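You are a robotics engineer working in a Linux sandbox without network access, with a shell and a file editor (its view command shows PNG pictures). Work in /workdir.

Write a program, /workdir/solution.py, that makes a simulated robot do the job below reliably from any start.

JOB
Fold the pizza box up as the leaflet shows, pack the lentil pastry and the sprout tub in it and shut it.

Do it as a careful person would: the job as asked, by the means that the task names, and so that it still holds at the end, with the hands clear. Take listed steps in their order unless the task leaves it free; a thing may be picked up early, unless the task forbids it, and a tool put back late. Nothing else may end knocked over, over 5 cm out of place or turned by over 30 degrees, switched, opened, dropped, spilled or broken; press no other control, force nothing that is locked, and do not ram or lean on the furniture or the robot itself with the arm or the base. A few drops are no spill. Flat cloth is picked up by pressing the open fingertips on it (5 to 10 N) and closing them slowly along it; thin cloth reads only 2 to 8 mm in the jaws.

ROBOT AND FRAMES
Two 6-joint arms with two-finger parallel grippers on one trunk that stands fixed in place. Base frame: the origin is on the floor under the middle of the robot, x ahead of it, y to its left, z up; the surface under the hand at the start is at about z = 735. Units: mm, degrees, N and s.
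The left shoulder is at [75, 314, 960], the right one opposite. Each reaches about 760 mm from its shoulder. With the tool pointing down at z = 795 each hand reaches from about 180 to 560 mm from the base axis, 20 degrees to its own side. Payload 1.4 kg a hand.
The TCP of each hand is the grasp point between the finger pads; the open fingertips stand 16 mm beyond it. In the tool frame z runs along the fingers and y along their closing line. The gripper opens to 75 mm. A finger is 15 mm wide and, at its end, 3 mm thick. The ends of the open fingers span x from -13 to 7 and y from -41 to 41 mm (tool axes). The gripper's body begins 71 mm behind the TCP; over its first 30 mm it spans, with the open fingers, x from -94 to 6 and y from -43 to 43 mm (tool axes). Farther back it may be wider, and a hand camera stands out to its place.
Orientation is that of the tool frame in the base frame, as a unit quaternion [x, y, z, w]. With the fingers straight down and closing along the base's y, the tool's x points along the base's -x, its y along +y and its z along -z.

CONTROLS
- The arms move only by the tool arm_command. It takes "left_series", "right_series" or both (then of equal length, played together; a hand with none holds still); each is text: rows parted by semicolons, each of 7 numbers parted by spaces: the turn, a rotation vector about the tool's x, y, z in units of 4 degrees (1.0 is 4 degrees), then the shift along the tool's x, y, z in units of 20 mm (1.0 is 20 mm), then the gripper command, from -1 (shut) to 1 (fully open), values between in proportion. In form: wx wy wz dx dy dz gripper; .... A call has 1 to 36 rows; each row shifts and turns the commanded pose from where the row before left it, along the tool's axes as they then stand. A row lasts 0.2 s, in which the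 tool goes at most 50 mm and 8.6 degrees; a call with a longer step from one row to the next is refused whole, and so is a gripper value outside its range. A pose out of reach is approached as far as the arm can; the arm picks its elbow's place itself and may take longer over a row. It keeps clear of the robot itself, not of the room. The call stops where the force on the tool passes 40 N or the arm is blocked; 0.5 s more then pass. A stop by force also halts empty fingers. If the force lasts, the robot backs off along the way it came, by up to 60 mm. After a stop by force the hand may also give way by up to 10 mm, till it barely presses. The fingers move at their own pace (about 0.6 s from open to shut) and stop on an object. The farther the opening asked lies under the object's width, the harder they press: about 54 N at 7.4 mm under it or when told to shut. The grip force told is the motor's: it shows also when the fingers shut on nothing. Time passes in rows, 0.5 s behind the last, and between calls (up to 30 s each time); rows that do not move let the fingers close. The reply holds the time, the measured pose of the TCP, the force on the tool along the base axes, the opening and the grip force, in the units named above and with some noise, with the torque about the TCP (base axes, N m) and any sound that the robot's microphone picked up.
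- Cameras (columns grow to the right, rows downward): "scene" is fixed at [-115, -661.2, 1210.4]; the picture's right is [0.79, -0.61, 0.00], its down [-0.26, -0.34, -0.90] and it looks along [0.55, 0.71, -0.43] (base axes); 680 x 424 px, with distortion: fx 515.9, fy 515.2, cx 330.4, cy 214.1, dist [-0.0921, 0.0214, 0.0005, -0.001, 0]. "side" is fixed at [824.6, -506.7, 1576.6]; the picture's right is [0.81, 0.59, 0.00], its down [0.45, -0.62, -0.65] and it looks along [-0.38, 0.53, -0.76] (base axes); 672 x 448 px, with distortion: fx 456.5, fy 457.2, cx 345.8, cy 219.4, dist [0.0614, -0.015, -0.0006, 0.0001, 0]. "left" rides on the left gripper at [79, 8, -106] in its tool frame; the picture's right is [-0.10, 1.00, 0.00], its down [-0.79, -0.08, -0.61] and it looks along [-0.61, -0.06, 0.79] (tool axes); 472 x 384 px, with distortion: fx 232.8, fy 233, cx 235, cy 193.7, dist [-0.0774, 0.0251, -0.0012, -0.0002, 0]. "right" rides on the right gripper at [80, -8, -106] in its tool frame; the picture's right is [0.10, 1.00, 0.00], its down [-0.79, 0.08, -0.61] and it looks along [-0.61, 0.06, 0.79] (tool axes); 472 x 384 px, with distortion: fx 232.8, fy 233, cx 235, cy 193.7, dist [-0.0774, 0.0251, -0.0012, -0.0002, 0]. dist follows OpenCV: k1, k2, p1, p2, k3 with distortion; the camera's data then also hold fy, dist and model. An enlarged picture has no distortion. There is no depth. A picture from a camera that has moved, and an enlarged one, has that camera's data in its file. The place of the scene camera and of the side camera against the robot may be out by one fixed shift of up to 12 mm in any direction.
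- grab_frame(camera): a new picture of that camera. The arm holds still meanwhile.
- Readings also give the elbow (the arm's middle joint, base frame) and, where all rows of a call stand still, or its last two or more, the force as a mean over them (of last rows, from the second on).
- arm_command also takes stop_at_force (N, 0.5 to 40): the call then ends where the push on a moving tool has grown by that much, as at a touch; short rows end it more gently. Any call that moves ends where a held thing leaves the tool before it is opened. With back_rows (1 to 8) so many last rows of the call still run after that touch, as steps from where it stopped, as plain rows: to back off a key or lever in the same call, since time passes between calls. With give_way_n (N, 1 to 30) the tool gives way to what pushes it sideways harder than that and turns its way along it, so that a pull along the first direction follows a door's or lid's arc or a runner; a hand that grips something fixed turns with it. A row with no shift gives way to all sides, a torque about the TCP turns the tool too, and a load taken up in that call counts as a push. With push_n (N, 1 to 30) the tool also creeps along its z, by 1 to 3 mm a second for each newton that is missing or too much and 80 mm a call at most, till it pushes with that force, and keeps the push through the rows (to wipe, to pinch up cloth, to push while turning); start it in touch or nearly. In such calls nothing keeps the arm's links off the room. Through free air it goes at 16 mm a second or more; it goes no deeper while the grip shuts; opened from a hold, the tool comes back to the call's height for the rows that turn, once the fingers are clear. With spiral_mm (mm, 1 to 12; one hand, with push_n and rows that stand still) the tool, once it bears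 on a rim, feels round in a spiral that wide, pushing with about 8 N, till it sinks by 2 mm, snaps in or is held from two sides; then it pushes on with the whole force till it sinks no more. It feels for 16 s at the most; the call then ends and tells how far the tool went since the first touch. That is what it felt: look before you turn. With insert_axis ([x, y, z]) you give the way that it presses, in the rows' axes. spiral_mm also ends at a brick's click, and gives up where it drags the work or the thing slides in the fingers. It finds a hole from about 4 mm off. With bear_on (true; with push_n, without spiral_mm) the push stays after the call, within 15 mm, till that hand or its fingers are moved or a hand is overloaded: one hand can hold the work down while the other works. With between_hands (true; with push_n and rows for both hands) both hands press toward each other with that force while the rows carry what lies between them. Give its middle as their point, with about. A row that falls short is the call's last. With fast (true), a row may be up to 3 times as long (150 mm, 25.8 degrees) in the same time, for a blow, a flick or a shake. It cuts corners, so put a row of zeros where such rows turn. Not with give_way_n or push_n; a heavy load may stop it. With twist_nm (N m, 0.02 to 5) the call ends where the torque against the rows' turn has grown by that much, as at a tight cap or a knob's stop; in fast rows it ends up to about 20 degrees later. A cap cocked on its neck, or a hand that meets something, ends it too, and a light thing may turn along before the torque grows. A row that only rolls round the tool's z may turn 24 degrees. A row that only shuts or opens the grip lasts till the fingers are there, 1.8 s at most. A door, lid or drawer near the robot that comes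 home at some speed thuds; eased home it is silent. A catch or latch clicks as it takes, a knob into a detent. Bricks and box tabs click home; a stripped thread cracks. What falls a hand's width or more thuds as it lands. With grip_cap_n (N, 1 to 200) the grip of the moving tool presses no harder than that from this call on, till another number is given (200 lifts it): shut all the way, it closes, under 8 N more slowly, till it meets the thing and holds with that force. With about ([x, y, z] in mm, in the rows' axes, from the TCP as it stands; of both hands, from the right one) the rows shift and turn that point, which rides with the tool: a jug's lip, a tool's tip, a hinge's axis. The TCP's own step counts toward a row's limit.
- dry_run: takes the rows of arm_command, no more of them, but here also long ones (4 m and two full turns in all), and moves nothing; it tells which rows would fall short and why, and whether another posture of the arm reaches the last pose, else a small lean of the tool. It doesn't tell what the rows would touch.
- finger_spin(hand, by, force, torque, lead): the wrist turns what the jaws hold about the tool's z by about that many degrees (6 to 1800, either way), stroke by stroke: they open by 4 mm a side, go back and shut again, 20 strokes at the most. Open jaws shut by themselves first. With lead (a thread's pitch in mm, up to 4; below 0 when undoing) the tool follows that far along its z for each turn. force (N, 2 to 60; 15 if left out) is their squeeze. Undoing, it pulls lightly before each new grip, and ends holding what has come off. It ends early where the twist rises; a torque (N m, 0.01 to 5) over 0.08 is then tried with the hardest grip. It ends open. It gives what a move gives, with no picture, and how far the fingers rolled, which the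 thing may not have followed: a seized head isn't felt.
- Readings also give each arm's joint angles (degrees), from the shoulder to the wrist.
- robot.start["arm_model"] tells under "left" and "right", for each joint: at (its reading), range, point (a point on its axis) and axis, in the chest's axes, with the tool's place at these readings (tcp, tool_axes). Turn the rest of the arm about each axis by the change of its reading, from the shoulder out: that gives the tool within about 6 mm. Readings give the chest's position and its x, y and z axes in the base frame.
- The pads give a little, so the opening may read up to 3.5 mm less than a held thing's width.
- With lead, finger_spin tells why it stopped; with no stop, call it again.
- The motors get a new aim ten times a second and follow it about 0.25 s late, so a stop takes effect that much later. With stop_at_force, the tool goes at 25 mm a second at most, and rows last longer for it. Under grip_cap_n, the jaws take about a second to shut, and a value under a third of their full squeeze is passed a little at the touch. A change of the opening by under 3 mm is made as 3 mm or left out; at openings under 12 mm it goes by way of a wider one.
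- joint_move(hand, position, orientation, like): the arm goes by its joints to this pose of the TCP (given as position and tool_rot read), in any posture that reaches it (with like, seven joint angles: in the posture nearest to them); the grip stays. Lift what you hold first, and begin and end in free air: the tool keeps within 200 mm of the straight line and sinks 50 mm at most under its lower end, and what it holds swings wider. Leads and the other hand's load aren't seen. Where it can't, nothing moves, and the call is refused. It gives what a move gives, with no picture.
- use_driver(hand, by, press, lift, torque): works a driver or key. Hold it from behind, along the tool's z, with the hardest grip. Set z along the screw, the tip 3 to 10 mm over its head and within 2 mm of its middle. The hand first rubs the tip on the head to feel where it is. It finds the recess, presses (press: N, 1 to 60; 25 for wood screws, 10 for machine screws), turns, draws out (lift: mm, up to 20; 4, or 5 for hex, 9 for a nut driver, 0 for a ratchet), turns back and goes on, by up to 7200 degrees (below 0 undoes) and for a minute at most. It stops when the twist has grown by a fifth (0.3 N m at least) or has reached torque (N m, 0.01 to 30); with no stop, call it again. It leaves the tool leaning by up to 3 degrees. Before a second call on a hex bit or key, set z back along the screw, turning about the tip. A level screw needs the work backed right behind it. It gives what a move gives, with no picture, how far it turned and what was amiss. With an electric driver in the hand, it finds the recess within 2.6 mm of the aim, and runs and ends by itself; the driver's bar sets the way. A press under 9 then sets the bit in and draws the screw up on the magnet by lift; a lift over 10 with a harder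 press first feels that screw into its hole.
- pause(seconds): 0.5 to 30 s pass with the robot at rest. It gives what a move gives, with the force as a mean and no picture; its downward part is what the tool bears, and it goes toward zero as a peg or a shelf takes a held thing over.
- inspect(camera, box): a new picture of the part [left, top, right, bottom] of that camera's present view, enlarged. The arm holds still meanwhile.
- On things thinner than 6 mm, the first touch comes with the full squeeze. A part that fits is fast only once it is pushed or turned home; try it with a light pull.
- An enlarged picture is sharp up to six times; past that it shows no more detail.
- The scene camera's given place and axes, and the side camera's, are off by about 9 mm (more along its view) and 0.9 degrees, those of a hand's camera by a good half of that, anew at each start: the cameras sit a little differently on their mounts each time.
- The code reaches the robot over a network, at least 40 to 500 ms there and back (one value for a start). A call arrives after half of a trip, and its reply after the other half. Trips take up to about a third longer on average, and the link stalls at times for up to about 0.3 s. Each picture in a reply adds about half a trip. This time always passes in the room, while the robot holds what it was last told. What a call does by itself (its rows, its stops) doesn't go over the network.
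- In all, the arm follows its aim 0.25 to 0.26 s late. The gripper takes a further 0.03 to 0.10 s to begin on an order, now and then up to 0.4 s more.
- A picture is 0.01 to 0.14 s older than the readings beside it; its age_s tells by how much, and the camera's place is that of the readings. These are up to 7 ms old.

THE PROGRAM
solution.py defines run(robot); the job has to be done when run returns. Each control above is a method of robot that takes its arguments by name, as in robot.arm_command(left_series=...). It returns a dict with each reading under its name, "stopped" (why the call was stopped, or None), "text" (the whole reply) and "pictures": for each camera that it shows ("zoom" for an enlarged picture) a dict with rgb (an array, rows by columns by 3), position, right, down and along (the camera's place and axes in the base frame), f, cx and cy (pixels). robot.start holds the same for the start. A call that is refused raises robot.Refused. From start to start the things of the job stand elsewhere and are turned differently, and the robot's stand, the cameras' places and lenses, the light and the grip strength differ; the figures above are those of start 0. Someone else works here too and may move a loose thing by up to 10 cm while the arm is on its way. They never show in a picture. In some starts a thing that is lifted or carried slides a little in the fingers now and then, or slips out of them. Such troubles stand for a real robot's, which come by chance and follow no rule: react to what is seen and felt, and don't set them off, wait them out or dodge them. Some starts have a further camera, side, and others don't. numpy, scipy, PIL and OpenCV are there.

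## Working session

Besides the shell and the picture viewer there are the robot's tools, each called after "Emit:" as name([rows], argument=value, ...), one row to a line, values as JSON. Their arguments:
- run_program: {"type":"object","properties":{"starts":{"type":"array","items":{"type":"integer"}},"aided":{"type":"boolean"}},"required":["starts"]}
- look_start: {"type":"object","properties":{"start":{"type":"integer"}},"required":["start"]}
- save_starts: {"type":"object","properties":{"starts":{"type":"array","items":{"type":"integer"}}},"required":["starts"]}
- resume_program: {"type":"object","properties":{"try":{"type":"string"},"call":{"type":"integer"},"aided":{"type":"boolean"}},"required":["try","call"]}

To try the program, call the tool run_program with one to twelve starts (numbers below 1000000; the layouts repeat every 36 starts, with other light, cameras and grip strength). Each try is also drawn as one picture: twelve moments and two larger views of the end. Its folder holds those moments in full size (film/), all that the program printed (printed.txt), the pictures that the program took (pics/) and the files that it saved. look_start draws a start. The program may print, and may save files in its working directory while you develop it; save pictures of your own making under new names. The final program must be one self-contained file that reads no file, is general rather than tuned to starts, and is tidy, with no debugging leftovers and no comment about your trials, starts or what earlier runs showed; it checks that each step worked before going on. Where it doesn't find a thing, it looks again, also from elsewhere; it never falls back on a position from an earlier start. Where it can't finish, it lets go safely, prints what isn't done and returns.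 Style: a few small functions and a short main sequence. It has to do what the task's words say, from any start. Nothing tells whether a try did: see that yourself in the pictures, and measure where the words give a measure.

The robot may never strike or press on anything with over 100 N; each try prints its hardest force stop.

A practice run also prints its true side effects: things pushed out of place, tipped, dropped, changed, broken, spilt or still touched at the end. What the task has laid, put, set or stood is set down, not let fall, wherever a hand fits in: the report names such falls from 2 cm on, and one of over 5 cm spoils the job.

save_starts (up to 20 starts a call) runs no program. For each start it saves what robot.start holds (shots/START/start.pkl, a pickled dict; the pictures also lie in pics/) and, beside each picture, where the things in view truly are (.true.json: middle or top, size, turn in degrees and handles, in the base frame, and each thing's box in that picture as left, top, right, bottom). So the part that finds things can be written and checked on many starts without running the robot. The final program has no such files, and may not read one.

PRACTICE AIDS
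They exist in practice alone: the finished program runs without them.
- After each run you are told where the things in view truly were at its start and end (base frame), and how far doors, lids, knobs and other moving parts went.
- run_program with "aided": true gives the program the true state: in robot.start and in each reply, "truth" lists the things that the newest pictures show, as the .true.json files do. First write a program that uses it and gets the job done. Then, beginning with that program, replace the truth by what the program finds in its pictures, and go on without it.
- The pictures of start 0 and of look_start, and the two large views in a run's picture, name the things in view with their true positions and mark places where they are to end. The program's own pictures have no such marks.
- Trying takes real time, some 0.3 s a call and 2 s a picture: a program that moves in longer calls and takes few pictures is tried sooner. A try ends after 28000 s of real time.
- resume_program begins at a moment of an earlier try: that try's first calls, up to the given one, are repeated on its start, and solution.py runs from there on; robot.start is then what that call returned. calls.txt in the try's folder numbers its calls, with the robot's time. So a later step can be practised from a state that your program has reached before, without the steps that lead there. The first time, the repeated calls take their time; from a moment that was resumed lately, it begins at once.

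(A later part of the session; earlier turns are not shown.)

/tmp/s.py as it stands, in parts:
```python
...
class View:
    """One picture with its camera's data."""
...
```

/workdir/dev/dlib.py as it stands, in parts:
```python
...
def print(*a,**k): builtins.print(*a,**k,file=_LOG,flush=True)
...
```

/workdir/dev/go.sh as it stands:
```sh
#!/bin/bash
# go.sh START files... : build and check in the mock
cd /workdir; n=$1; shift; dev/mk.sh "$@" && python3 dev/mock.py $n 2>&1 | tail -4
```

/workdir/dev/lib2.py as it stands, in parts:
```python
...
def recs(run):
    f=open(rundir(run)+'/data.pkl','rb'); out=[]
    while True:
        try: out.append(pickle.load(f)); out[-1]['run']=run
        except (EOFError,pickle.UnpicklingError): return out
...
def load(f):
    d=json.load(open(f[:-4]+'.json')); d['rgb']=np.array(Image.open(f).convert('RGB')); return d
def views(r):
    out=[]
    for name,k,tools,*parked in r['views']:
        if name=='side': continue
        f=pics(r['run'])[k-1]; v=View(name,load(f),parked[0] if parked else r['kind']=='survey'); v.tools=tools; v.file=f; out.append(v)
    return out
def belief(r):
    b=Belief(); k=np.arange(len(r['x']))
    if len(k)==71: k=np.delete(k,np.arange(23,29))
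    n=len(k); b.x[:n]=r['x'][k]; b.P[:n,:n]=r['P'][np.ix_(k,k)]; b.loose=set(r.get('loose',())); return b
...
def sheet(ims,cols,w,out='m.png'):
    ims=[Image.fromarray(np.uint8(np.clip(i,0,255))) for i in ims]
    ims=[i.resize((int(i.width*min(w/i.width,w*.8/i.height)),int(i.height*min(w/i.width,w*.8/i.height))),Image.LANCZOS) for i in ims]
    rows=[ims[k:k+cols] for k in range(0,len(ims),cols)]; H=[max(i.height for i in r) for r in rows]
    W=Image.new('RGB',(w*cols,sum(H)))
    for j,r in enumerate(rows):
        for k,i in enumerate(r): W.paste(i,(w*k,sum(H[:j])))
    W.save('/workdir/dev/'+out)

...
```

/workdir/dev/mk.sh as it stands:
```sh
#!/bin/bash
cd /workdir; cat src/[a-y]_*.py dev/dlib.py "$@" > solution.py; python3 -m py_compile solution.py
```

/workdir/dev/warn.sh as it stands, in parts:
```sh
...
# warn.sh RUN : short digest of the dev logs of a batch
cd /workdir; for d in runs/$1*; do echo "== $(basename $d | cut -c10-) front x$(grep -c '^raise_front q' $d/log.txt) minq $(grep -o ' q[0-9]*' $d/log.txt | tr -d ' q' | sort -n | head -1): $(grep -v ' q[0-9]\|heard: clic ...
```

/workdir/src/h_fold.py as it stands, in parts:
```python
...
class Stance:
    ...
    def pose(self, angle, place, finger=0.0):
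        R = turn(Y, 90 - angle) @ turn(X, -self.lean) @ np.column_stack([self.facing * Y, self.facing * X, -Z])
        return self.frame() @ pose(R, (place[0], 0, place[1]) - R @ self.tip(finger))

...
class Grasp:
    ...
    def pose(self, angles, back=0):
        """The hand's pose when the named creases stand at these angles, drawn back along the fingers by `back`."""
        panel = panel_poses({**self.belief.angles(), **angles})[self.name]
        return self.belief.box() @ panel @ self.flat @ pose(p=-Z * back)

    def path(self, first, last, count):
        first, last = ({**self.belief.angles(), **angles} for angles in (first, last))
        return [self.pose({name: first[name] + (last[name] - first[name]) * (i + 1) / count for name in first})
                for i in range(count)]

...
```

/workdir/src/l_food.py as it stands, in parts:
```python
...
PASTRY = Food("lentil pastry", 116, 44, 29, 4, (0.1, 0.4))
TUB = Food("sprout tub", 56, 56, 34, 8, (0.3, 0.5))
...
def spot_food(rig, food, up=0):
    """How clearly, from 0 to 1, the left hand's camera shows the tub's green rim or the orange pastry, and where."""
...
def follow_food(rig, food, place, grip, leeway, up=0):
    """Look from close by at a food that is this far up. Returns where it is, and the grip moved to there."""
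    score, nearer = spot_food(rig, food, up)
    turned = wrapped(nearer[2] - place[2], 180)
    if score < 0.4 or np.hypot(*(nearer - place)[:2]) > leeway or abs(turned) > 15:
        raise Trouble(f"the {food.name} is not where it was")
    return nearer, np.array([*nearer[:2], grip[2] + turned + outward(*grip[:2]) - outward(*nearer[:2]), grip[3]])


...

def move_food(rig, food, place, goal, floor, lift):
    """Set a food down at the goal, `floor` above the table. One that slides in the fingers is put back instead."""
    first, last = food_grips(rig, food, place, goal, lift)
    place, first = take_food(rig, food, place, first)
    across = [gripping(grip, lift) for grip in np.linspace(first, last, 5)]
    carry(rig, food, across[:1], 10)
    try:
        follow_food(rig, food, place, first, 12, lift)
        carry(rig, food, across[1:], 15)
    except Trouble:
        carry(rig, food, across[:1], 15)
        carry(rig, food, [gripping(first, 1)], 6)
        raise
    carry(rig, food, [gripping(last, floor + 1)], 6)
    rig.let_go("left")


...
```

Emit:
run_program(starts=[2117,579,1752,1826,1863,1900], aided=true)

```text
start 2117: the program ran to its end; ended at 302 s after 217 calls; force stops 0; side effects: none; picture: runs/090_start2117/film.png
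truly, at the start (base frame, mm): pizza box middle [430.0, -190.0, 736.0], turned -178.0 degrees; lentil pastry middle [318.0, 91.0, 749.0], turned -117.0 degrees; pizza box inside top [430.0, -192.0, 738.0], turned -178.0 degrees; sprout tub middle [461.0, 95.0, 752.0], turned -81.0 degrees; pizza box right lid wing middle [337.0, -423.0, 736.0], turned to 0.0 degrees (shut 90.0, open 0.0); pizza box right back ear middle [323.0, -309.0, 736.0], turned to 0.0 degrees (shut 90.0, open 0.0); pizza box lid flap middle [442.0, -522.0, 736.0], turned to 0.0 degrees (shut 90.0, open 0.0); pizza box lid middle [438.0, -416.0, 736.0], turned to 0.0 degrees (shut 90.0, open 0.0); pizza box back wall middle [434.0, -306.0, 736.0], turned to -0.0 degrees (shut 90.0, open 0.0); pizza box right side middle [319.0, -194.0, 736.0], turned to 0.0 degrees (shut 90.0, open 0.0); pizza box left lid wing middle [539.0, -415.0, 736.0], turned to 0.0 degrees (shut 90.0, open 0.0)
truly, at the end (base frame, mm): pizza box middle [430.0, -190.0, 736.0], turned -178.0 degrees; lentil pastry middle [328.0, 273.0, 750.0], turned -95.0 degrees; pizza box inside top [430.0, -192.0, 738.0], turned -178.0 degrees; sprout tub middle [474.0, 238.0, 752.0], turned -63.0 degrees; pizza box right back ear middle [323.0, -309.0, 736.0], turned to 0.0 degrees (shut 90.0, open 0.0); pizza box back wall middle [434.0, -306.0, 736.0], turned to -0.0 degrees (shut 90.0, open 0.0); pizza box right lid wing middle [337.0, -423.0, 736.0], turned to 0.0 degrees (shut 90.0, open 0.0); pizza box lid middle [438.0, -416.0, 736.0], turned to 0.0 degrees (shut 90.0, open 0.0); pizza box inner wall middle [423.0, -20.0, 736.0], turned to 0.0 degrees (shut 90.0, open 0.0); pizza box right side middle [319.0, -194.0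, 736.0], turned to 0.0 degrees (shut 90.0, open 0.0); pizza box left lid wing middle [539.0, -415.0, 736.0], turned to 0.0 degrees (shut 90.0, open 0.0); pizza box left back ear middle [544.0, -301.0, 736.0], turned to 0.0 degrees (shut 90.0, open 0.0); pizza box wall top middle [424.0, -47.0, 736.0], turned to -0.0 degrees (shut 90.0, open 0.0); pizza box lid flap middle [442.0, -522.0, 736.0], turned to 0.0 degrees (shut 90.0, open 0.0); pizza box left front ear middle [536.0, -68.0, 736.0], turned to -0.0 degrees (shut 90.0, open 0.0); pizza box front wall middle [425.0, -74.0, 736.0], turned to -0.0 degrees (shut 90.0, open 0.0)
truly, parts that move: pizza box right lid wing turns from 90 (shut) to 0 (open) degrees: 0 at the start, 0 to 0 on the way, 0 at the end; pizza box right back ear turns from 90 (shut) to 0 (open) degrees: 0 at the start, 0 to 0 on the way, 0 at the end; pizza box lid flap turns from 90 (shut) to 0 (open) degrees: 0 at the start, 0 to 0 on the way, 0 at the end; pizza box lid turns from 90 (shut) to 0 (open) degrees: 0 at the start, 0 to 0 on the way, 0 at the end; pizza box back wall turns from 90 (shut) to 0 (open) degrees: -0 at the start, -0 to -0 on the way, -0 at the end; pizza box right side turns from 90 (shut) to 0 (open) degrees: 0 at the start, 0 to 0 on the way, 0 at the end; pizza box left lid wing turns from 90 (shut) to 0 (open) degrees: 0 at the start, 0 to 0 on the way, 0 at the end; pizza box left back ear turns from 90 (shut) to 0 (open) degrees: 0 at the start, 0 to 0 on the way, 0 at the end

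start 579: the program ran to its end; ended at 285 s after 202 calls; force stops 0; side effects: none; picture: runs/090_start579/film.png
truly, at the start (base frame, mm): pizza box middle [443.0, -20.0, 736.0], turned -177.0 degrees; lentil pastry middle [318.0, 246.0, 749.0], turned -119.0 degrees; pizza box inside top [443.0, -22.0, 738.0], turned -177.0 degrees; sprout tub middle [475.0, 250.0, 752.0], turned -68.0 degrees; pizza box inner wall middle [436.0, 150.0, 736.0], turned to 0.0 degrees (shut 90.0, open 0.0); pizza box right front ear middle [328.0, 92.0, 736.0], turned to -0.0 degrees (shut 90.0, open 0.0); pizza box wall top middle [437.0, 123.0, 736.0], turned to -0.0 degrees (shut 90.0, open 0.0); pizza box lid flap middle [458.0, -352.0, 736.0], turned to 0.0 degrees (shut 90.0, open 0.0); pizza box front wall middle [438.0, 96.0, 736.0], turned to -0.0 degrees (shut 90.0, open 0.0); pizza box right lid wing middle [353.0, -254.0, 736.0], turned to 0.0 degrees (shut 90.0, open 0.0); pizza box right side middle [333.0, -25.0, 736.0], turned to 0.0 degrees (shut 90.0, open 0.0); pizza box left front ear middle [549.0, 102.0, 736.0], turned to -0.0 degrees (shut 90.0, open 0.0); pizza box lid middle [453.0, -246.0, 736.0], turned to 0.0 degrees (shut 90.0, open 0.0); pizza box left lid wing middle [554.0, -245.0, 736.0], turned to 0.0 degrees (shut 90.0, open 0.0); pizza box left side middle [554.0, -15.0, 736.0], turned to 0.0 degrees (shut 90.0, open 0.0); pizza box right back ear middle [338.0, -140.0, 736.0], turned to 0.0 degrees (shut 90.0, open 0.0)
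truly, at the end (base frame, mm): pizza box middle [443.0, -20.0, 736.0], turned -177.0 degrees; lentil pastry middle [339.0, 308.0, 750.0], turned -66.0 degrees; pizza box inside top [443.0, -22.0, 738.0], turned -177.0 degrees; sprout tub middle [497.0, 277.0, 752.0], turned -65.0 degrees; pizza box inner wall middle [436.0, 150.0, 736.0], turned to 0.0 degrees (shut 90.0, open 0.0); pizza box wall top middle [437.0, 123.0, 736.0], turned to -0.0 degrees (shut 90.0, open 0.0); pizza box left front ear middle [549.0, 102.0, 736.0], turned to -0.0 degrees (shut 90.0, open 0.0); pizza box front wall middle [438.0, 96.0, 736.0], turned to -0.0 degrees (shut 90.0, open 0.0); pizza box right front ear middle [328.0, 92.0, 736.0], turned to -0.0 degrees (shut 90.0, open 0.0); pizza box right lid wing middle [353.0, -254.0, 736.0], turned to 0.0 degrees (shut 90.0, open 0.0); pizza box lid flap middle [458.0, -352.0, 736.0], turned to 0.0 degrees (shut 90.0, open 0.0); pizza box lid middle [453.0, -246.0, 736.0], turned to 0.0 degrees (shut 90.0, open 0.0); pizza box left side middle [554.0, -15.0, 736.0], turned to 0.0 degrees (shut 90.0, open 0.0); pizza box right back ear middle [338.0, -140.0, 736.0], turned to 0.0 degrees (shut 90.0, open 0.0); pizza box left lid wing middle [554.0, -245.0, 736.0], turned to 0.0 degrees (shut 90.0, open 0.0); pizza box back wall middle [448.0, -136.0, 736.0], turned to -0.0 degrees (shut 90.0, open 0.0)
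truly, parts that move: pizza box inner wall turns from 90 (shut) to 0 (open) degrees: 0 at the start, 0 to 0 on the way, 0 at the end; pizza box right front ear turns from 90 (shut) to 0 (open) degrees: -0 at the start, -0 to -0 on the way, -0 at the end; pizza box wall top turns from 90 (shut) to 0 (open) degrees: -0 at the start, -0 to -0 on the way, -0 at the end; pizza box lid flap turns from 90 (shut) to 0 (open) degrees: 0 at the start, 0 to 0 on the way, 0 at the end; pizza box front wall turns from 90 (shut) to 0 (open) degrees: -0 at the start, -0 to -0 on the way, -0 at the end; pizza box right lid wing turns from 90 (shut) to 0 (open) degrees: 0 at the start, 0 to 0 on the way, 0 at the end; pizza box right side turns from 90 (shut) to 0 (open) degrees: 0 at the start, 0 to 0 on the way, 0 at the end; pizza box left front ear turns from 90 (shut) to 0 (open) degrees: -0 at the start, -0 to -0 on the way, -0 at the end

start 1752: the program ran to its end; ended at 330 s after 210 calls; force stops 0; side effects: none; picture: runs/090_start1752/film.png
truly, at the start (base frame, mm): pizza box middle [463.0, -129.0, 736.0], turned 162.0 degrees; lentil pastry middle [360.0, 138.0, 749.0], turned -117.0 degrees; pizza box inside top [462.0, -130.0, 738.0], turned 162.0 degrees; sprout tub middle [531.0, 177.0, 752.0], turned -98.0 degrees; pizza box lid flap middle [359.0, -444.0, 736.0], turned to 0.0 degrees (shut 90.0, open 0.0); pizza box lid middle [392.0, -344.0, 736.0], turned to 0.0 degrees (shut 90.0, open 0.0); pizza box right lid wing middle [296.0, -315.0, 736.0], turned to 0.0 degrees (shut 90.0, open 0.0); pizza box left lid wing middle [487.0, -378.0, 736.0], turned to 0.0 degrees (shut 90.0, open 0.0); pizza box back wall middle [427.0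, -239.0, 736.0], turned to -0.0 degrees (shut 90.0, open 0.0); pizza box right back ear middle [322.0, -204.0, 736.0], turned to 0.0 degrees (shut 90.0, open 0.0); pizza box left back ear middle [532.0, -273.0, 736.0], turned to 0.0 degrees (shut 90.0, open 0.0)
truly, at the end (base frame, mm): pizza box middle [463.0, -129.0, 736.0], turned 162.0 degrees; lentil pastry middle [358.0, 276.0, 750.0], turned -157.0 degrees; pizza box inside top [462.0, -130.0, 738.0], turned 162.0 degrees; sprout tub middle [533.0, 247.0, 752.0], turned -91.0 degrees; pizza box inner wall middle [516.0, 33.0, 736.0], turned to 0.0 degrees (shut 90.0, open 0.0); pizza box lid middle [392.0, -344.0, 736.0], turned to 0.0 degrees (shut 90.0, open 0.0); pizza box wall top middle [507.0, 7.0, 736.0], turned to -0.0 degrees (shut 90.0, open 0.0); pizza box right lid wing middle [296.0, -315.0, 736.0], turned to 0.0 degrees (shut 90.0, open 0.0); pizza box back wall middle [427.0, -239.0, 736.0], turned to -0.0 degrees (shut 90.0, open 0.0); pizza box lid flap middle [359.0, -444.0, 736.0], turned to 0.0 degrees (shut 90.0, open 0.0); pizza box left lid wing middle [487.0, -378.0, 736.0], turned to 0.0 degrees (shut 90.0, open 0.0); pizza box right front ear middle [394.0, 17.0, 736.0], turned to -0.0 degrees (shut 90.0, open 0.0); pizza box front wall middle [499.0, -19.0, 736.0], turned to -0.0 degrees (shut 90.0, open 0.0); pizza box right back ear middle [322.0, -204.0, 736.0], turned to 0.0 degrees (shut 90.0, open 0.0); pizza box left back ear middle [532.0, -273.0, 736.0], turned to 0.0 degrees (shut 90.0, open 0.0); pizza box left front ear middle [604.0, -52.0, 736.0], turned to -0.0 degrees (shut 90.0, open 0.0)
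truly, parts that move: pizza box lid flap turns from 90 (shut) to 0 (open) degrees: 0 at the start, 0 to 0 on the way, 0 at the end; pizza box lid turns from 90 (shut) to 0 (open) degrees: 0 at the start, 0 to 0 on the way, 0 at the end; pizza box right lid wing turns from 90 (shut) to 0 (open) degrees: 0 at the start, 0 to 0 on the way, 0 at the end; pizza box left lid wing turns from 90 (shut) to 0 (open) degrees: 0 at the start, 0 to 0 on the way, 0 at the end; pizza box back wall turns from 90 (shut) to 0 (open) degrees: -0 at the start, -0 to -0 on the way, -0 at the end; pizza box right back ear turns from 90 (shut) to 0 (open) degrees: 0 at the start, 0 to 0 on the way, 0 at the end; pizza box left back ear turns from 90 (shut) to 0 (open) degrees: 0 at the start, 0 to 0 on the way, 0 at the end; pizza box right side turns from 90 (shut) to 0 (open) degrees: 0 at the start, 0 to 0 on the way, 0 at the end

start 1826: the program ran to its end; ended at 277 s after 208 calls; force stops 0; side effects: none; picture: runs/090_start1826/film.png
truly, at the start (base frame, mm): pizza box middle [457.0, -186.0, 736.0], turned -174.0 degrees; lentil pastry middle [350.0, 91.0, 749.0], turned -101.0 degrees; pizza box inside top [457.0, -187.0, 738.0], turned -174.0 degrees; sprout tub middle [520.0, 124.0, 752.0], turned -91.0 degrees; pizza box right side middle [347.0, -197.0, 736.0], turned to 0.0 degrees (shut 90.0, open 0.0); pizza box right front ear middle [335.0, -80.0, 736.0], turned to -0.0 degrees (shut 90.0, open 0.0); pizza box right back ear middle [359.0, -312.0, 736.0], turned to 0.0 degrees (shut 90.0, open 0.0); pizza box front wall middle [445.0, -70.0, 736.0], turned to -0.0 degrees (shut 90.0, open 0.0); pizza box back wall middle [469.0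, -301.0, 736.0], turned to -0.0 degrees (shut 90.0, open 0.0); pizza box wall top middle [442.0, -43.0, 736.0], turned to -0.0 degrees (shut 90.0, open 0.0); pizza box inner wall middle [439.0, -16.0, 736.0], turned to 0.0 degrees (shut 90.0, open 0.0); pizza box left side middle [567.0, -174.0, 736.0], turned to 0.0 degrees (shut 90.0, open 0.0); pizza box right lid wing middle [381.0, -424.0, 736.0], turned to 0.0 degrees (shut 90.0, open 0.0); pizza box left front ear middle [554.0, -57.0, 736.0], turned to -0.0 degrees (shut 90.0, open 0.0); pizza box left back ear middle [579.0, -289.0, 736.0], turned to 0.0 degrees (shut 90.0, open 0.0); pizza box lid middle [481.0, -411.0, 736.0], turned to 0.0 degrees (shut 90.0, open 0.0)
truly, at the end (base frame, mm): pizza box middle [457.0, -186.0, 736.0], turned -174.0 degrees; lentil pastry middle [343.0, 269.0, 750.0], turned 30.0 degrees; pizza box inside top [457.0, -187.0, 738.0], turned -174.0 degrees; sprout tub middle [618.0, 211.0, 752.0], turned -84.0 degrees; pizza box right back ear middle [359.0, -312.0, 736.0], turned to 0.0 degrees (shut 90.0, open 0.0); pizza box right lid wing middle [381.0, -424.0, 736.0], turned to 0.0 degrees (shut 90.0, open 0.0); pizza box back wall middle [469.0, -301.0, 736.0], turned to -0.0 degrees (shut 90.0, open 0.0); pizza box lid middle [481.0, -411.0, 736.0], turned to 0.0 degrees (shut 90.0, open 0.0); pizza box left front ear middle [554.0, -57.0, 736.0], turned to -0.0 degrees (shut 90.0, open 0.0); pizza box inner wall middle [439.0, -16.0, 736.0], turned to 0.0 degrees (shut 90.0, open 0.0); pizza box right side middle [347.0, -197.0, 736.0], turned to 0.0 degrees (shut 90.0, open 0.0); pizza box wall top middle [442.0, -43.0, 736.0], turned to -0.0 degrees (shut 90.0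, open 0.0); pizza box lid flap middle [492.0, -516.0, 736.0], turned to 0.0 degrees (shut 90.0, open 0.0); pizza box left lid wing middle [581.0, -403.0, 736.0], turned to 0.0 degrees (shut 90.0, open 0.0); pizza box left back ear middle [579.0, -289.0, 736.0], turned to 0.0 degrees (shut 90.0, open 0.0); pizza box front wall middle [445.0, -70.0, 736.0], turned to -0.0 degrees (shut 90.0, open 0.0)
truly, parts that move: pizza box right side turns from 90 (shut) to 0 (open) degrees: 0 at the start, 0 to 0 on the way, 0 at the end; pizza box right front ear turns from 90 (shut) to 0 (open) degrees: -0 at the start, -0 to -0 on the way, -0 at the end; pizza box right back ear turns from 90 (shut) to 0 (open) degrees: 0 at the start, 0 to 0 on the way, 0 at the end; pizza box front wall turns from 90 (shut) to 0 (open) degrees: -0 at the start, -0 to -0 on the way, -0 at the end; pizza box back wall turns from 90 (shut) to 0 (open) degrees: -0 at the start, -0 to -0 on the way, -0 at the end; pizza box wall top turns from 90 (shut) to 0 (open) degrees: -0 at the start, -0 to -0 on the way, -0 at the end; pizza box inner wall turns from 90 (shut) to 0 (open) degrees: 0 at the start, 0 to 0 on the way, 0 at the end; pizza box left side turns from 90 (shut) to 0 (open) degrees: 0 at the start, 0 to 0 on the way, 0 at the end

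start 1863: the program ran to its end; ended at 234 s after 168 calls; force stops 0; side effects: none; picture: runs/090_start1863/film.png
truly, at the start (base frame, mm): pizza box middle [489.0, -31.0, 736.0], turned -178.0 degrees; lentil pastry middle [365.0, 288.0, 749.0], turned -81.0 degrees; pizza box inside top [489.0, -33.0, 738.0], turned -178.0 degrees; sprout tub middle [501.0, 264.0, 752.0], turned -80.0 degrees; pizza box right lid wing middle [395.0, -264.0, 736.0], turned to 0.0 degrees (shut 90.0, open 0.0); pizza box inner wall middle [483.0, 139.0, 736.0], turned to 0.0 degrees (shut 90.0, open 0.0); pizza box right front ear middle [374.0, 82.0, 736.0], turned to -0.0 degrees (shut 90.0, open 0.0); pizza box wall top middle [484.0, 112.0, 736.0], turned to -0.0 degrees (shut 90.0, open 0.0); pizza box lid flap middle [499.0, -364.0, 736.0], turned to 0.0 degrees (shut 90.0, open 0.0); pizza box front wall middle [485.0, 84.0, 736.0], turned to -0.0 degrees (shut 90.0, open 0.0); pizza box lid middle [496.0, -258.0, 736.0], turned to 0.0 degrees (shut 90.0, open 0.0); pizza box right back ear middle [382.0, -150.0, 736.0], turned to 0.0 degrees (shut 90.0, open 0.0); pizza box left front ear middle [595.0, 89.0, 736.0], turned to -0.0 degrees (shut 90.0, open 0.0); pizza box right side middle [378.0, -35.0, 736.0], turned to 0.0 degrees (shut 90.0, open 0.0); pizza box back wall middle [492.0, -147.0, 736.0], turned to -0.0 degrees (shut 90.0, open 0.0); pizza box left lid wing middle [596.0, -258.0, 736.0], turned to 0.0 degrees (shut 90.0, open 0.0)
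truly, at the end (base frame, mm): pizza box middle [489.0, -31.0, 736.0], turned -178.0 degrees; lentil pastry middle [364.0, 324.0, 750.0], turned 57.0 degrees; pizza box inside top [489.0, -33.0, 738.0], turned -178.0 degrees; sprout tub middle [498.0, 291.0, 752.0], turned -77.0 degrees; pizza box inner wall middle [483.0, 139.0, 736.0], turned to 0.0 degrees (shut 90.0, open 0.0); pizza box wall top middle [484.0, 112.0, 736.0], turned to -0.0 degrees (shut 90.0, open 0.0); pizza box front wall middle [485.0, 84.0, 736.0], turned to -0.0 degrees (shut 90.0, open 0.0); pizza box left front ear middle [595.0, 89.0, 736.0], turned to -0.0 degrees (shut 90.0, open 0.0); pizza box right front ear middle [374.0, 82.0, 736.0], turned to -0.0 degrees (shut 90.0, open 0.0); pizza box right lid wing middle [395.0, -264.0, 736.0], turned to 0.0 degrees (shut 90.0, open 0.0); pizza box lid flap middle [499.0, -364.0, 736.0], turned to 0.0 degrees (shut 90.0, open 0.0); pizza box lid middle [496.0, -258.0, 736.0], turned to 0.0 degrees (shut 90.0, open 0.0); pizza box right back ear middle [382.0, -150.0, 736.0], turned to 0.0 degrees (shut 90.0, open 0.0); pizza box back wall middle [492.0, -147.0, 736.0], turned to -0.0 degrees (shut 90.0, open 0.0); pizza box left side middle [599.0, -28.0, 736.0], turned to 0.0 degrees (shut 90.0, open 0.0); pizza box left lid wing middle [596.0, -258.0, 736.0], turned to 0.0 degrees (shut 90.0, open 0.0)
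truly, parts that move: pizza box right lid wing turns from 90 (shut) to 0 (open) degrees: 0 at the start, 0 to 0 on the way, 0 at the end; pizza box inner wall turns from 90 (shut) to 0 (open) degrees: 0 at the start, 0 to 0 on the way, 0 at the end; pizza box right front ear turns from 90 (shut) to 0 (open) degrees: -0 at the start, -0 to -0 on the way, -0 at the end; pizza box wall top turns from 90 (shut) to 0 (open) degrees: -0 at the start, -0 to -0 on the way, -0 at the end; pizza box lid flap turns from 90 (shut) to 0 (open) degrees: 0 at the start, 0 to 0 on the way, 0 at the end; pizza box front wall turns from 90 (shut) to 0 (open) degrees: -0 at the start, -0 to -0 on the way, -0 at the end; pizza box lid turns from 90 (shut) to 0 (open) degrees: 0 at the start, 0 to 0 on the way, 0 at the end; pizza box right back ear turns from 90 (shut) to 0 (open) degrees: 0 at the start, 0 to 0 on the way, 0 at the end

start 1900: the program ran to its end; ended at 256 s after 177 calls; force stops 0; side effects: none; picture: runs/090_start1900/film.png
truly, at the start (base frame, mm): pizza box middle [421.0, -84.0, 736.0], turned -173.0 degrees; lentil pastry middle [318.0, 221.0, 749.0], turned -79.0 degrees; pizza box inside top [421.0, -86.0, 738.0], turned -173.0 degrees; sprout tub middle [486.0, 199.0, 752.0], turned -120.0 degrees; pizza box lid flap middle [459.0, -414.0, 736.0], turned to 0.0 degrees (shut 90.0, open 0.0); pizza box right lid wing middle [347.0, -324.0, 736.0], turned to 0.0 degrees (shut 90.0, open 0.0); pizza box lid middle [447.0, -309.0, 736.0], turned to 0.0 degrees (shut 90.0, open 0.0); pizza box left lid wing middle [547.0, -301.0, 736.0], turned to 0.0 degrees (shut 90.0, open 0.0); pizza box right back ear middle [324.0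, -212.0, 736.0], turned to 0.0 degrees (shut 90.0, open 0.0); pizza box inner wall middle [401.0, 85.0, 736.0], turned to 0.0 degrees (shut 90.0, open 0.0); pizza box wall top middle [404.0, 58.0, 736.0], turned to -0.0 degrees (shut 90.0, open 0.0); pizza box back wall middle [434.0, -199.0, 736.0], turned to -0.0 degrees (shut 90.0, open 0.0); pizza box right front ear middle [297.0, 19.0, 736.0], turned to -0.0 degrees (shut 90.0, open 0.0); pizza box front wall middle [407.0, 31.0, 736.0], turned to -0.0 degrees (shut 90.0, open 0.0); pizza box left back ear middle [544.0, -186.0, 736.0], turned to 0.0 degrees (shut 90.0, open 0.0); pizza box left front ear middle [517.0, 45.0, 736.0], turned to -0.0 degrees (shut 90.0, open 0.0)
truly, at the end (base frame, mm): pizza box middle [421.0, -84.0, 736.0], turned -173.0 degrees; lentil pastry middle [290.0, 257.0, 750.0], turned 75.0 degrees; pizza box inside top [421.0, -86.0, 738.0], turned -173.0 degrees; sprout tub middle [471.0, 220.0, 752.0], turned -118.0 degrees; pizza box inner wall middle [401.0, 85.0, 736.0], turned to 0.0 degrees (shut 90.0, open 0.0); pizza box wall top middle [404.0, 58.0, 736.0], turned to -0.0 degrees (shut 90.0, open 0.0); pizza box left front ear middle [517.0, 45.0, 736.0], turned to -0.0 degrees (shut 90.0, open 0.0); pizza box front wall middle [407.0, 31.0, 736.0], turned to -0.0 degrees (shut 90.0, open 0.0); pizza box right lid wing middle [347.0, -324.0, 736.0], turned to 0.0 degrees (shut 90.0, open 0.0); pizza box lid middle [447.0, -309.0, 736.0], turned to 0.0 degrees (shut 90.0, open 0.0); pizza box right back ear middle [324.0, -212.0, 736.0], turned to 0.0 degrees (shut 90.0, open 0.0); pizza box right front ear middle [297.0, 19.0, 736.0], turned to -0.0 degrees (shut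 90.0, open 0.0); pizza box lid flap middle [459.0, -414.0, 736.0], turned to 0.0 degrees (shut 90.0, open 0.0); pizza box back wall middle [434.0, -199.0, 736.0], turned to -0.0 degrees (shut 90.0, open 0.0); pizza box left lid wing middle [547.0, -301.0, 736.0], turned to 0.0 degrees (shut 90.0, open 0.0); pizza box left side middle [530.0, -72.0, 736.0], turned to 0.0 degrees (shut 90.0, open 0.0)
truly, parts that move: pizza box lid flap turns from 90 (shut) to 0 (open) degrees: 0 at the start, 0 to 0 on the way, 0 at the end; pizza box right lid wing turns from 90 (shut) to 0 (open) degrees: 0 at the start, 0 to 0 on the way, 0 at the end; pizza box lid turns from 90 (shut) to 0 (open) degrees: 0 at the start, 0 to 0 on the way, 0 at the end; pizza box left lid wing turns from 90 (shut) to 0 (open) degrees: 0 at the start, 0 to 0 on the way, 0 at the end; pizza box right back ear turns from 90 (shut) to 0 (open) degrees: 0 at the start, 0 to 0 on the way, 0 at the end; pizza box inner wall turns from 90 (shut) to 0 (open) degrees: 0 at the start, 0 to 0 on the way, 0 at the end; pizza box wall top turns from 90 (shut) to 0 (open) degrees: -0 at the start, -0 to -0 on the way, -0 at the end; pizza box back wall turns from 90 (shut) to 0 (open) degrees: -0 at the start, -0 to -0 on the way, -0 at the end
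```

```bash
cd /workdir && cat > dev/y9.py <<'EOF'
import sys; sys.path.insert(0,'/workdir/dev')
from lib2 import *
for d in sorted(glob.glob('/workdir/runs/%s*'%sys.argv[1])):
    run=os.path.basename(d); print('==',run)
    L=[l.strip() for l in open(d+'/log.txt') if l.startswith(('  F','move_food','clear'))]
    print(' | '.join(re.sub(r' roll.*','',l).replace('F ','') for l in L))
    T=[(r['food'][-3:],r['things'][r['food']].get('tilt'),r['things'][r['food']]['centre'][2]-735) for r in recs(run) if r['kind']=='food' and r['food'] in r['things'] and r['things'][r['food']]['centre'][2]>770]
    print('   truth',' '.join('%s t%s z%.0f'%t for t in T))
EOF
python3 dev/y9.py 090
```

```text
== 090_start1752
9 tub h57 q88 [-1,-0,0] | 12 tub h63 q45 [-3,1,0] | 12 try h64 q78 [1,-0,0] | move_food: the lentil pastry slipped out of the fingers | 9 tub h37 q75 [0,-1,0] | 12 tub h99 q48 [3,-1,0] | 12 try h113 q60 [2,0,0] | 9 tub h58 q87 [1,1,0] | 12 tub h96 q44 [-2,-0,0] | 12 try h112 q78 [-2,0,0] | 9 tub h59 q85 [0,-1,0] | 12 tub h98 q49 [1,0,0]
   truth tub t0 z56 try t0 z58 tub t0 z96 try t1 z106 tub t0 z91 try t0 z104 tub t0 z94
== 090_start1826
9 tub h52 q76 [-1,-1,0] | 12 tub h63 q41 [-3,2,0] | 12 try h64 q61 [-4,-1,0] | 12 try h112 q69 [-2,1,0] | 9 tub h56 q80 [0,-2,0] | 12 tub h98 q54 [1,-0,0] | 12 try h114 q60 [-5,-1,0] | move_food: the sprout tub is not where it was | 12 try h113 q82 [-1,0,0] | 9 tub h53 q70 [-0,-0,0] | 12 tub h98 q44 [-4,-0,0]
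   truth tub t0 z56 try t0 z56 try t0 z104 tub t0 z93 try t0 z107 try t0 z106 tub t0 z92
== 090_start1863
12 try h113 q71 [4,-0,0] | 9 tub h54 q84 [0,0,0] | 12 tub h97 q56 [-1,-0,0] | 12 try h113 q80 [-0,-0,0] | 9 tub h53 q85 [0,1,0] | 12 tub h98 q57 [1,0,0] | 12 try h111 q79 [-1,0,0] | 9 tub h54 q87 [0,-0,0] | 12 tub h100 q62 [3,-0,0]
   truth try t0 z106 tub t0 z92 try t0 z106 tub t0 z92 try t0 z104 tub t0 z97
== 090_start1900
12 try h112 q67 [4,-1,3] | 9 tub h56 q85 [0,-0,0] | 12 tub h100 q56 [1,-0,0] | 12 try h113 q68 [-3,-1,0] | 9 tub h58 q86 [0,-0,0] | 12 tub h99 q55 [-3,-0,0] | 12 try h113 q68 [7,-1,3] | 9 tub h46 q81 [-0,-0,0] | 12 tub h96 q47 [-3,-0,0]
   truth try t0 z105 tub t0 z94 try t0 z105 tub t0 z93 try t0 z107 tub t0 z91
== 090_start2117
12 try h63 q64 [6,-1,0] | 9 tub h48 q82 [0,-0,0] | 12 tub h66 q50 [2,-2,0] | 12 try h112 q65 [1,0,0] | 12 tub h99 q52 [-2,0,0] | 12 try h113 q79 [-4,-1,-6] | 9 tub h37 q74 [0,1,0] | 12 tub h99 q56 [1,-1,0] | 12 try h113 q74 [2,0,0] | 12 tub h99 q63 [3,-1,0]
   truth try t0 z54 tub t0 z62 try t0 z105 tub t0 z92 try t5 z103 tub t0 z95 try t0 z105 tub t0 z96
== 090_start579
12 try h64 q74 [0,-2,-3] | 12 try h113 q78 [2,-1,0] | 9 tub h46 q87 [-0,-1,0] | 12 tub h98 q69 [1,-0,0] | 12 try h112 q67 [3,1,0] | 9 tub h40 q82 [-0,-0,0] | 12 tub h98 q59 [-2,-1,0] | 12 try h112 q71 [2,-0,0] | 9 tub h25 q80 [-0,-2,0] | 12 tub h97 q58 [-3,-1,0]
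   truth try t1 z58 try t0 z105 tub t0 z94 try t0 z104 tub t0 z91 try t0 z105 tub t0 z90
```

```bash
cd /workdir && sed -i 's/    if score < 0.4 or np.hypot/    if score < 0.25 or np.hypot/' src/l_food.py && cat > dev/y10.py <<'EOF'
import sys; sys.path.insert(0,'/workdir/dev')
from lib2 import *
A=recs('085_start2117')
r=[r for r in A if r['kind']=='food' and r['call']<=628][-1]; b=belief(r); print('before',r['found'])
class Fake:
    def __init__(s,b,v): s.belief=b; s.v=v
    def picture(s,c): return s.v
print(spot_food(Fake(b,views(r)[0]),PASTRY))
v=View('left',load('/workdir/runs/089_start2117/pics/689_left.png')); print('tilted',spot_food(Fake(b,v),PASTRY,64.8))
# all recorded looks: error against truth, old and new estimate
for run in [os.path.basename(d) for d in sorted(glob.glob('/workdir/runs/090*')+glob.glob('/workdir/runs/083*'))]:
    E={'try':[],'tub':[]}
    for r in recs(run):
        t=r['things'].get(r.get('food'))
        if r['kind']=='food' and t and t['centre'][2]<760:
            food=PASTRY if 'pastry' in r['food'] else TUB
            q,p=spot_food(Fake(belief(r),views(r)[0]),food)
            if q>.58 and views(r)[0].pose[2,3]<1000: E[r['food'][-3:]].append(p[:2]-t['centre'][:2])
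    print(run,{k:(len(e),np.median(e,0),np.abs(e-np.median(e,0)).max(0)) for k,e in E.items() if len(e)})
for r in A:
    if r['kind']=='food' and r['call']>628 and 'pastry' in r['food']: print(r['call'],r['found'],spot_food(Fake(belief(r),views(r)[0]),PASTRY))
EOF
python3 dev/y10.py | head -40
```

```text
before [314. 240.  87.]
(np.float64(0.824995330704837), array([313.9, 240.6,  87. ]))
tilted (np.float64(0.5714371829510073), array([317.3, 261.2,  75. ]))
083_start1752 {}
083_start1826 {}
083_start1863 {}
083_start1900 {}
083_start1937 {}
083_start1974 {}
090_start1752 {'try': (10, array([-4.9,  4.4]), array([1.1, 4.7])), 'tub': (14, array([-6.6,  2.7]), array([7.4, 3.3]))}
090_start1826 {'try': (10, array([-3.1, 12.4]), array([4.6, 9.5])), 'tub': (13, array([-7.4,  8.4]), array([9.6, 5.7]))}
090_start1863 {'try': (6, array([-12. ,   8.6]), array([1.7, 3.9])), 'tub': (12, array([-14. ,   9.3]), array([5.6, 2.7]))}
090_start1900 {'try': (6, array([-7.2,  1.3]), array([1. , 3.1])), 'tub': (12, array([-9.8, -5.6]), array([8.2, 6.5]))}
090_start2117 {'try': (9, array([-5. ,  7.2]), array([6.9, 6.3])), 'tub': (14, array([-8.4,  1.9]), array([5.4, 3.6]))}
090_start579 {'try': (10, array([-8.5,  5.2]), array([2.1, 5. ])), 'tub': (10, array([-10.7,   3.7]), array([1.5, 2.1]))}
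641 [336. -56. -90.] (np.float64(0.7274414647329286), array([335.1, -49.9, -90. ]))
645 [340. -60. -87.] (np.float64(0.8219403806821856), array([340.3, -60.5, -87. ]))
647 [340. -76.  87.] (np.float64(0.7868558210983709), array([339.4, -66.1,  87. ]))
670 [ 360. -182.  -78.] (np.float64(0.789417071982178), array([ 357.7, -171. ,  -78. ]))
683 [ 368. -182.  -87.] (np.float64(0.5931823092152738), array([ 368.6, -189. ,  -87. ]))
694 [ 364. -182.  -87.] (np.float64(0.7664267667290929), array([ 362.9, -179.6,  -87. ]))
706 [ 368. -182.  -87.] (np.float64(0.538314965639306), array([ 369.4, -190.8,  -87. ]))
709 [ 360. -158.  -78.] (np.float64(0.8081395655965121), array([ 360.7, -161. ,  -78. ]))
721 [ 372. -182.   87.] (np.float64(0.5025125258039661), array([ 371.4, -191.3,   87. ]))
724 [ 360. -158.  -78.] (np.float64(0.8006580598333805), array([ 360.6, -162.9,  -78. ]))
736 [ 372. -186.   87.] (np.float64(0.4529824267273916), array([ 370.4, -194.1,   87. ]))
739 [ 360. -156.  -78.] (np.float64(0.80531759965739), array([ 361. , -162.8,  -78. ]))
750 [ 368. -182.  -87.] (np.float64(0.6016175857720735), array([ 368., -189.,  -87.]))
762 [ 366. -184.  -87.] (np.float64(0.46735219472381745), array([ 369.6, -192.8,  -87. ]))
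765 [ 360. -156.  -78.] (np.float64(0.8015858979473123), array([ 360.9, -162.2,  -78. ]))
777 [ 364. -186.  -87.] (np.float64(0.44760457454227637), array([ 369.1, -194.5,  -87. ]))
781 [ 360. -154.  -78.] (np.float64(0.8345306744752552), array([ 360.1, -156.3,  -78. ]))
792 [ 366. -184.  -87.] (np.float64(0.5698425554824855), array([ 367.8, -190.8,  -87. ]))
795 [ 360. -156.  -78.] (np.float64(0.8200257159501965), array([ 360.7, -159.2,  -78. ]))
```

```bash
cd /workdir && dev/go.sh 5
```

```text
mock ok 764 calls 1294 s {'let_go/l': 6, 'raise_lid/r': 1}
```

Emit:
run_program(starts=[2006,2117,2304,2341,2378,2415,2452,2489,2526,2563])

```text
start 2006: the program ran to its end; ended at 1206 s after 754 calls; force stops 0; side effects: none; picture: runs/091_start2006/film.png
truly, at the start (base frame, mm): pizza box middle [457.0, -186.0, 736.0], turned -174.0 degrees; lentil pastry middle [350.0, 91.0, 749.0], turned -101.0 degrees; pizza box inside top [457.0, -187.0, 738.0], turned -174.0 degrees; sprout tub middle [520.0, 124.0, 752.0], turned -91.0 degrees; pizza box right side middle [347.0, -197.0, 736.0], turned to 0.0 degrees (shut 90.0, open 0.0); pizza box right front ear middle [335.0, -80.0, 736.0], turned to -0.0 degrees (shut 90.0, open 0.0); pizza box inner wall middle [439.0, -16.0, 736.0], turned to 0.0 degrees (shut 90.0, open 0.0); pizza box wall top middle [442.0, -43.0, 736.0], turned to -0.0 degrees (shut 90.0, open 0.0); pizza box right back ear middle [359.0, -312.0, 736.0], turned to 0.0 degrees (shut 90.0, open 0.0); pizza box front wall middle [445.0, -70.0, 736.0], turned to -0.0 degrees (shut 90.0, open 0.0); pizza box back wall middle [469.0, -301.0, 736.0], turned to -0.0 degrees (shut 90.0, open 0.0); pizza box left front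 ear middle [554.0, -57.0, 736.0], turned to -0.0 degrees (shut 90.0, open 0.0); pizza box right lid wing middle [381.0, -424.0, 736.0], turned to 0.0 degrees (shut 90.0, open 0.0); pizza box left side middle [567.0, -174.0, 736.0], turned to 0.0 degrees (shut 90.0, open 0.0); pizza box lid middle [481.0, -411.0, 736.0], turned to 0.0 degrees (shut 90.0, open 0.0); pizza box left back ear middle [579.0, -289.0, 736.0], turned to 0.0 degrees (shut 90.0, open 0.0)
truly, at the end (base frame, mm): pizza box middle [386.0, -46.0, 736.0], turned -179.0 degrees; lentil pastry middle [350.0, -52.0, 752.0], turned -89.0 degrees; pizza box inside top [386.0, -47.0, 738.0], turned -179.0 degrees; sprout tub middle [423.0, -31.0, 755.0], turned -115.0 degrees; pizza box wall top middle [385.0, 43.0, 785.0], turned to 86.3 degrees (shut 90.0, open 0.0); pizza box front wall middle [385.0, 46.0, 761.0], turned to 89.4 degrees (shut 90.0, open 0.0); pizza box inner wall middle [385.0, 39.0, 761.0], turned to 92.8 degrees (shut 90.0, open 0.0); pizza box right front ear middle [328.0, 42.0, 761.0], turned to 89.6 degrees (shut 90.0, open 0.0); pizza box lid flap middle [385.0, 35.0, 763.0], turned to 86.4 degrees (shut 90.0, open 0.0); pizza box back wall middle [387.0, -138.0, 761.0], turned to 87.4 degrees (shut 90.0, open 0.0); pizza box right back ear middle [327.0, -135.0, 761.0], turned to 89.6 degrees (shut 90.0, open 0.0); pizza box left front ear middle [443.0, 43.0, 761.0], turned to 89.6 degrees (shut 90.0, open 0.0); pizza box left back ear middle [447.0, -133.0, 761.0], turned to 89.4 degrees (shut 90.0, open 0.0); pizza box lid middle [386.0, -53.0, 783.0], turned to 93.2 degrees (shut 90.0, open 0.0); pizza box right lid wing middle [304.0, -51.0, 765.0], turned to 90.3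 degrees (shut 90.0, open 0.0); pizza box right side middle [299.0, -47.0, 761.0], turned to 89.3 degrees (shut 90.0, open 0.0)
truly, parts that move: pizza box right side turns from 90 (shut) to 0 (open) degrees: 0 at the start, 0 to 139.7 on the way, 89.3 at the end; pizza box right front ear turns from 90 (shut) to 0 (open) degrees: -0 at the start, -10.8 to 137.1 on the way, 89.6 at the end; pizza box inner wall turns from 90 (shut) to 0 (open) degrees: 0 at the start, 0 to 110.6 on the way, 92.8 at the end; pizza box wall top turns from 90 (shut) to 0 (open) degrees: -0 at the start, -0.3 to 98.3 on the way, 86.3 at the end; pizza box right back ear turns from 90 (shut) to 0 (open) degrees: 0 at the start, -10.8 to 161 on the way, 89.6 at the end; pizza box front wall turns from 90 (shut) to 0 (open) degrees: -0 at the start, -2.7 to 90.8 on the way, 89.4 at the end; pizza box back wall turns from 90 (shut) to 0 (open) degrees: -0 at the start, -2.9 to 90.5 on the way, 87.4 at the end; pizza box left front ear turns from 90 (shut) to 0 (open) degrees: -0 at the start, -53.4 to 138.1 on the way, 89.6 at the end

start 2117: the program ran to its end; ended at 1161 s after 720 calls; force stops 0; side effects: none; picture: runs/091_start2117/film.png
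truly, at the start (base frame, mm): pizza box middle [430.0, -190.0, 736.0], turned -178.0 degrees; lentil pastry middle [318.0, 91.0, 749.0], turned -117.0 degrees; pizza box inside top [430.0, -192.0, 738.0], turned -178.0 degrees; sprout tub middle [461.0, 95.0, 752.0], turned -81.0 degrees; pizza box right lid wing middle [337.0, -423.0, 736.0], turned to 0.0 degrees (shut 90.0, open 0.0); pizza box right back ear middle [323.0, -309.0, 736.0], turned to 0.0 degrees (shut 90.0, open 0.0); pizza box lid flap middle [442.0, -522.0, 736.0], turned to 0.0 degrees (shut 90.0, open 0.0); pizza box lid middle [438.0, -416.0, 736.0], turned to 0.0 degrees (shut 90.0, open 0.0); pizza box back wall middle [434.0, -306.0, 736.0], turned to -0.0 degrees (shut 90.0, open 0.0); pizza box right side middle [319.0, -194.0, 736.0], turned to 0.0 degrees (shut 90.0, open 0.0); pizza box left lid wing middle [539.0, -415.0, 736.0], turned to 0.0 degrees (shut 90.0, open 0.0)
truly, at the end (base frame, mm): pizza box middle [383.0, -50.0, 736.0], turned -180.0 degrees; lentil pastry middle [347.0, -55.0, 752.0], turned -89.0 degrees; pizza box inside top [383.0, -51.0, 738.0], turned -180.0 degrees; sprout tub middle [421.0, -33.0, 755.0], turned -99.0 degrees; pizza box wall top middle [382.0, 39.0, 785.0], turned to 86.5 degrees (shut 90.0, open 0.0); pizza box front wall middle [382.0, 42.0, 761.0], turned to 89.4 degrees (shut 90.0, open 0.0); pizza box inner wall middle [382.0, 35.0, 761.0], turned to 92.7 degrees (shut 90.0, open 0.0); pizza box right front ear middle [325.0, 38.0, 761.0], turned to 89.6 degrees (shut 90.0, open 0.0); pizza box lid flap middle [382.0, 30.0, 762.0], turned to 86.3 degrees (shut 90.0, open 0.0); pizza box back wall middle [384.0, -142.0, 761.0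], turned to 87.4 degrees (shut 90.0, open 0.0); pizza box right back ear middle [324.0, -139.0, 761.0], turned to 89.5 degrees (shut 90.0, open 0.0); pizza box left front ear middle [440.0, 39.0, 761.0], turned to 89.6 degrees (shut 90.0, open 0.0); pizza box left back ear middle [443.0, -138.0, 761.0], turned to 89.4 degrees (shut 90.0, open 0.0); pizza box lid middle [383.0, -57.0, 783.0], turned to 93.4 degrees (shut 90.0, open 0.0); pizza box right lid wing middle [301.0, -55.0, 765.0], turned to 91.0 degrees (shut 90.0, open 0.0); pizza box right side middle [296.0, -50.0, 761.0], turned to 89.3 degrees (shut 90.0, open 0.0)
truly, parts that move: pizza box right lid wing turns from 90 (shut) to 0 (open) degrees: 0 at the start, 0 to 159.1 on the way, 91 at the end; pizza box right back ear turns from 90 (shut) to 0 (open) degrees: 0 at the start, -28.6 to 160.7 on the way, 89.5 at the end; pizza box lid flap turns from 90 (shut) to 0 (open) degrees: 0 at the start, -18.4 to 115.7 on the way, 86.3 at the end; pizza box lid turns from 90 (shut) to 0 (open) degrees: 0 at the start, -1.1 to 93.4 on the way, 93.4 at the end; pizza box back wall turns from 90 (shut) to 0 (open) degrees: -0 at the start, -1.6 to 90.5 on the way, 87.4 at the end; pizza box right side turns from 90 (shut) to 0 (open) degrees: 0 at the start, 0 to 146.9 on the way, 89.3 at the end; pizza box left lid wing turns from 90 (shut) to 0 (open) degrees: 0 at the start, 0 to 157.1 on the way, 90.5 at the end; pizza box left back ear turns from 90 (shut) to 0 (open) degrees: 0 at the start, -52.2 to 159.2 on the way, 89.4 at the end

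start 2304: the program ran to its end; ended at 1195 s after 774 calls; force stops 0; side effects: none; picture: runs/091_start2304/film.png
truly, at the start (base frame, mm): pizza box middle [458.0, -24.0, 736.0], turned 167.0 degrees; lentil pastry middle [396.0, 270.0, 749.0], turned -57.0 degrees; pizza box inside top [457.0, -26.0, 738.0], turned 167.0 degrees; sprout tub middle [543.0, 249.0, 752.0], turned -99.0 degrees; pizza box lid flap middle [384.0, -348.0, 736.0], turned to 0.0 degrees (shut 90.0, open 0.0); pizza box right front ear middle [376.0, 115.0, 736.0], turned to -0.0 degrees (shut 90.0, open 0.0); pizza box lid middle [407.0, -245.0, 736.0], turned to 0.0 degrees (shut 90.0, open 0.0); pizza box inner wall middle [495.0, 142.0, 736.0], turned to 0.0 degrees (shut 90.0, open 0.0); pizza box left lid wing middle [505.0, -270.0, 736.0], turned to 0.0 degrees (shut 90.0, open 0.0); pizza box wall top middle [489.0, 115.0, 736.0], turned to -0.0 degrees (shut 90.0, open 0.0); pizza box right lid wing middle [308.0, -226.0, 736.0], turned to 0.0 degrees (shut 90.0, open 0.0); pizza box front wall middle [483.0, 89.0, 736.0], turned to -0.0 degrees (shut 90.0, open 0.0); pizza box right side middle [350.0, 0.0, 736.0], turned to 0.0 degrees (shut 90.0, open 0.0); pizza box back wall middle [432.0, -137.0, 736.0], turned to -0.0 degrees (shut 90.0, open 0.0); pizza box left front ear middle [591.0, 66.0, 736.0], turned to -0.0 degrees (shut 90.0, open 0.0); pizza box left back ear middle [540.0, -161.0, 736.0], turned to 0.0 degrees (shut 90.0, open 0.0)
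truly, at the end (base frame, mm): pizza box middle [380.0, -52.0, 736.0], turned 180.0 degrees; lentil pastry middle [342.0, -54.0, 752.0], turned -90.0 degrees; pizza box inside top [380.0, -54.0, 738.0], turned 180.0 degrees; sprout tub middle [415.0, -36.0, 755.0], turned -138.0 degrees; pizza box wall top middle [380.0, 37.0, 785.0], turned to 86.9 degrees (shut 90.0, open 0.0); pizza box front wall middle [380.0, 40.0, 761.0], turned to 89.4 degrees (shut 90.0, open 0.0); pizza box inner wall middle [380.0, 33.0, 761.0], turned to 92.3 degrees (shut 90.0, open 0.0); pizza box right front ear middle [323.0, 36.0, 761.0], turned to 89.6 degrees (shut 90.0, open 0.0); pizza box lid flap middle [380.0, 28.0, 762.0], turned to 86.2 degrees (shut 90.0, open 0.0); pizza box back wall middle [380.0, -145.0, 761.0], turned to 87.4 degrees (shut 90.0, open 0.0); pizza box left front ear middle [437.0, 36.0, 761.0], turned to 89.6 degrees (shut 90.0, open 0.0); pizza box right back ear middle [320.0, -140.0, 761.0], turned to 89.5 degrees (shut 90.0, open 0.0); pizza box left back ear middle [439.0, -141.0, 761.0], turned to 89.4 degrees (shut 90.0, open 0.0); pizza box lid middle [380.0, -59.0, 783.0], turned to 93.5 degrees (shut 90.0, open 0.0); pizza box right lid wing middle [298.0, -56.0, 764.0], turned to 90.4 degrees (shut 90.0, open 0.0); pizza box right side middle [293.0, -52.0, 761.0], turned to 89.4 degrees (shut 90.0, open 0.0)
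truly, parts that move: pizza box lid flap turns from 90 (shut) to 0 (open) degrees: 0 at the start, -17.8 to 114.9 on the way, 86.2 at the end; pizza box right front ear turns from 90 (shut) to 0 (open) degrees: -0 at the start, -22 to 137.8 on the way, 89.6 at the end; pizza box lid turns from 90 (shut) to 0 (open) degrees: 0 at the start, -1.1 to 93.5 on the way, 93.5 at the end; pizza box inner wall turns from 90 (shut) to 0 (open) degrees: 0 at the start, -0.8 to 110.3 on the way, 92.3 at the end; pizza box left lid wing turns from 90 (shut) to 0 (open) degrees: 0 at the start, 0 to 157.9 on the way, 90.6 at the end; pizza box wall top turns from 90 (shut) to 0 (open) degrees: -0 at the start, -1.2 to 98.4 on the way, 86.9 at the end; pizza box right lid wing turns from 90 (shut) to 0 (open) degrees: 0 at the start, 0 to 158.8 on the way, 90.4 at the end; pizza box front wall turns from 90 (shut) to 0 (open) degrees: -0 at the start, -2.3 to 90.8 on the way, 89.4 at the end

start 2341: the program ran to its end; ended at 1261 s after 821 calls; force stops 0; side effects: none; picture: runs/091_start2341/film.png
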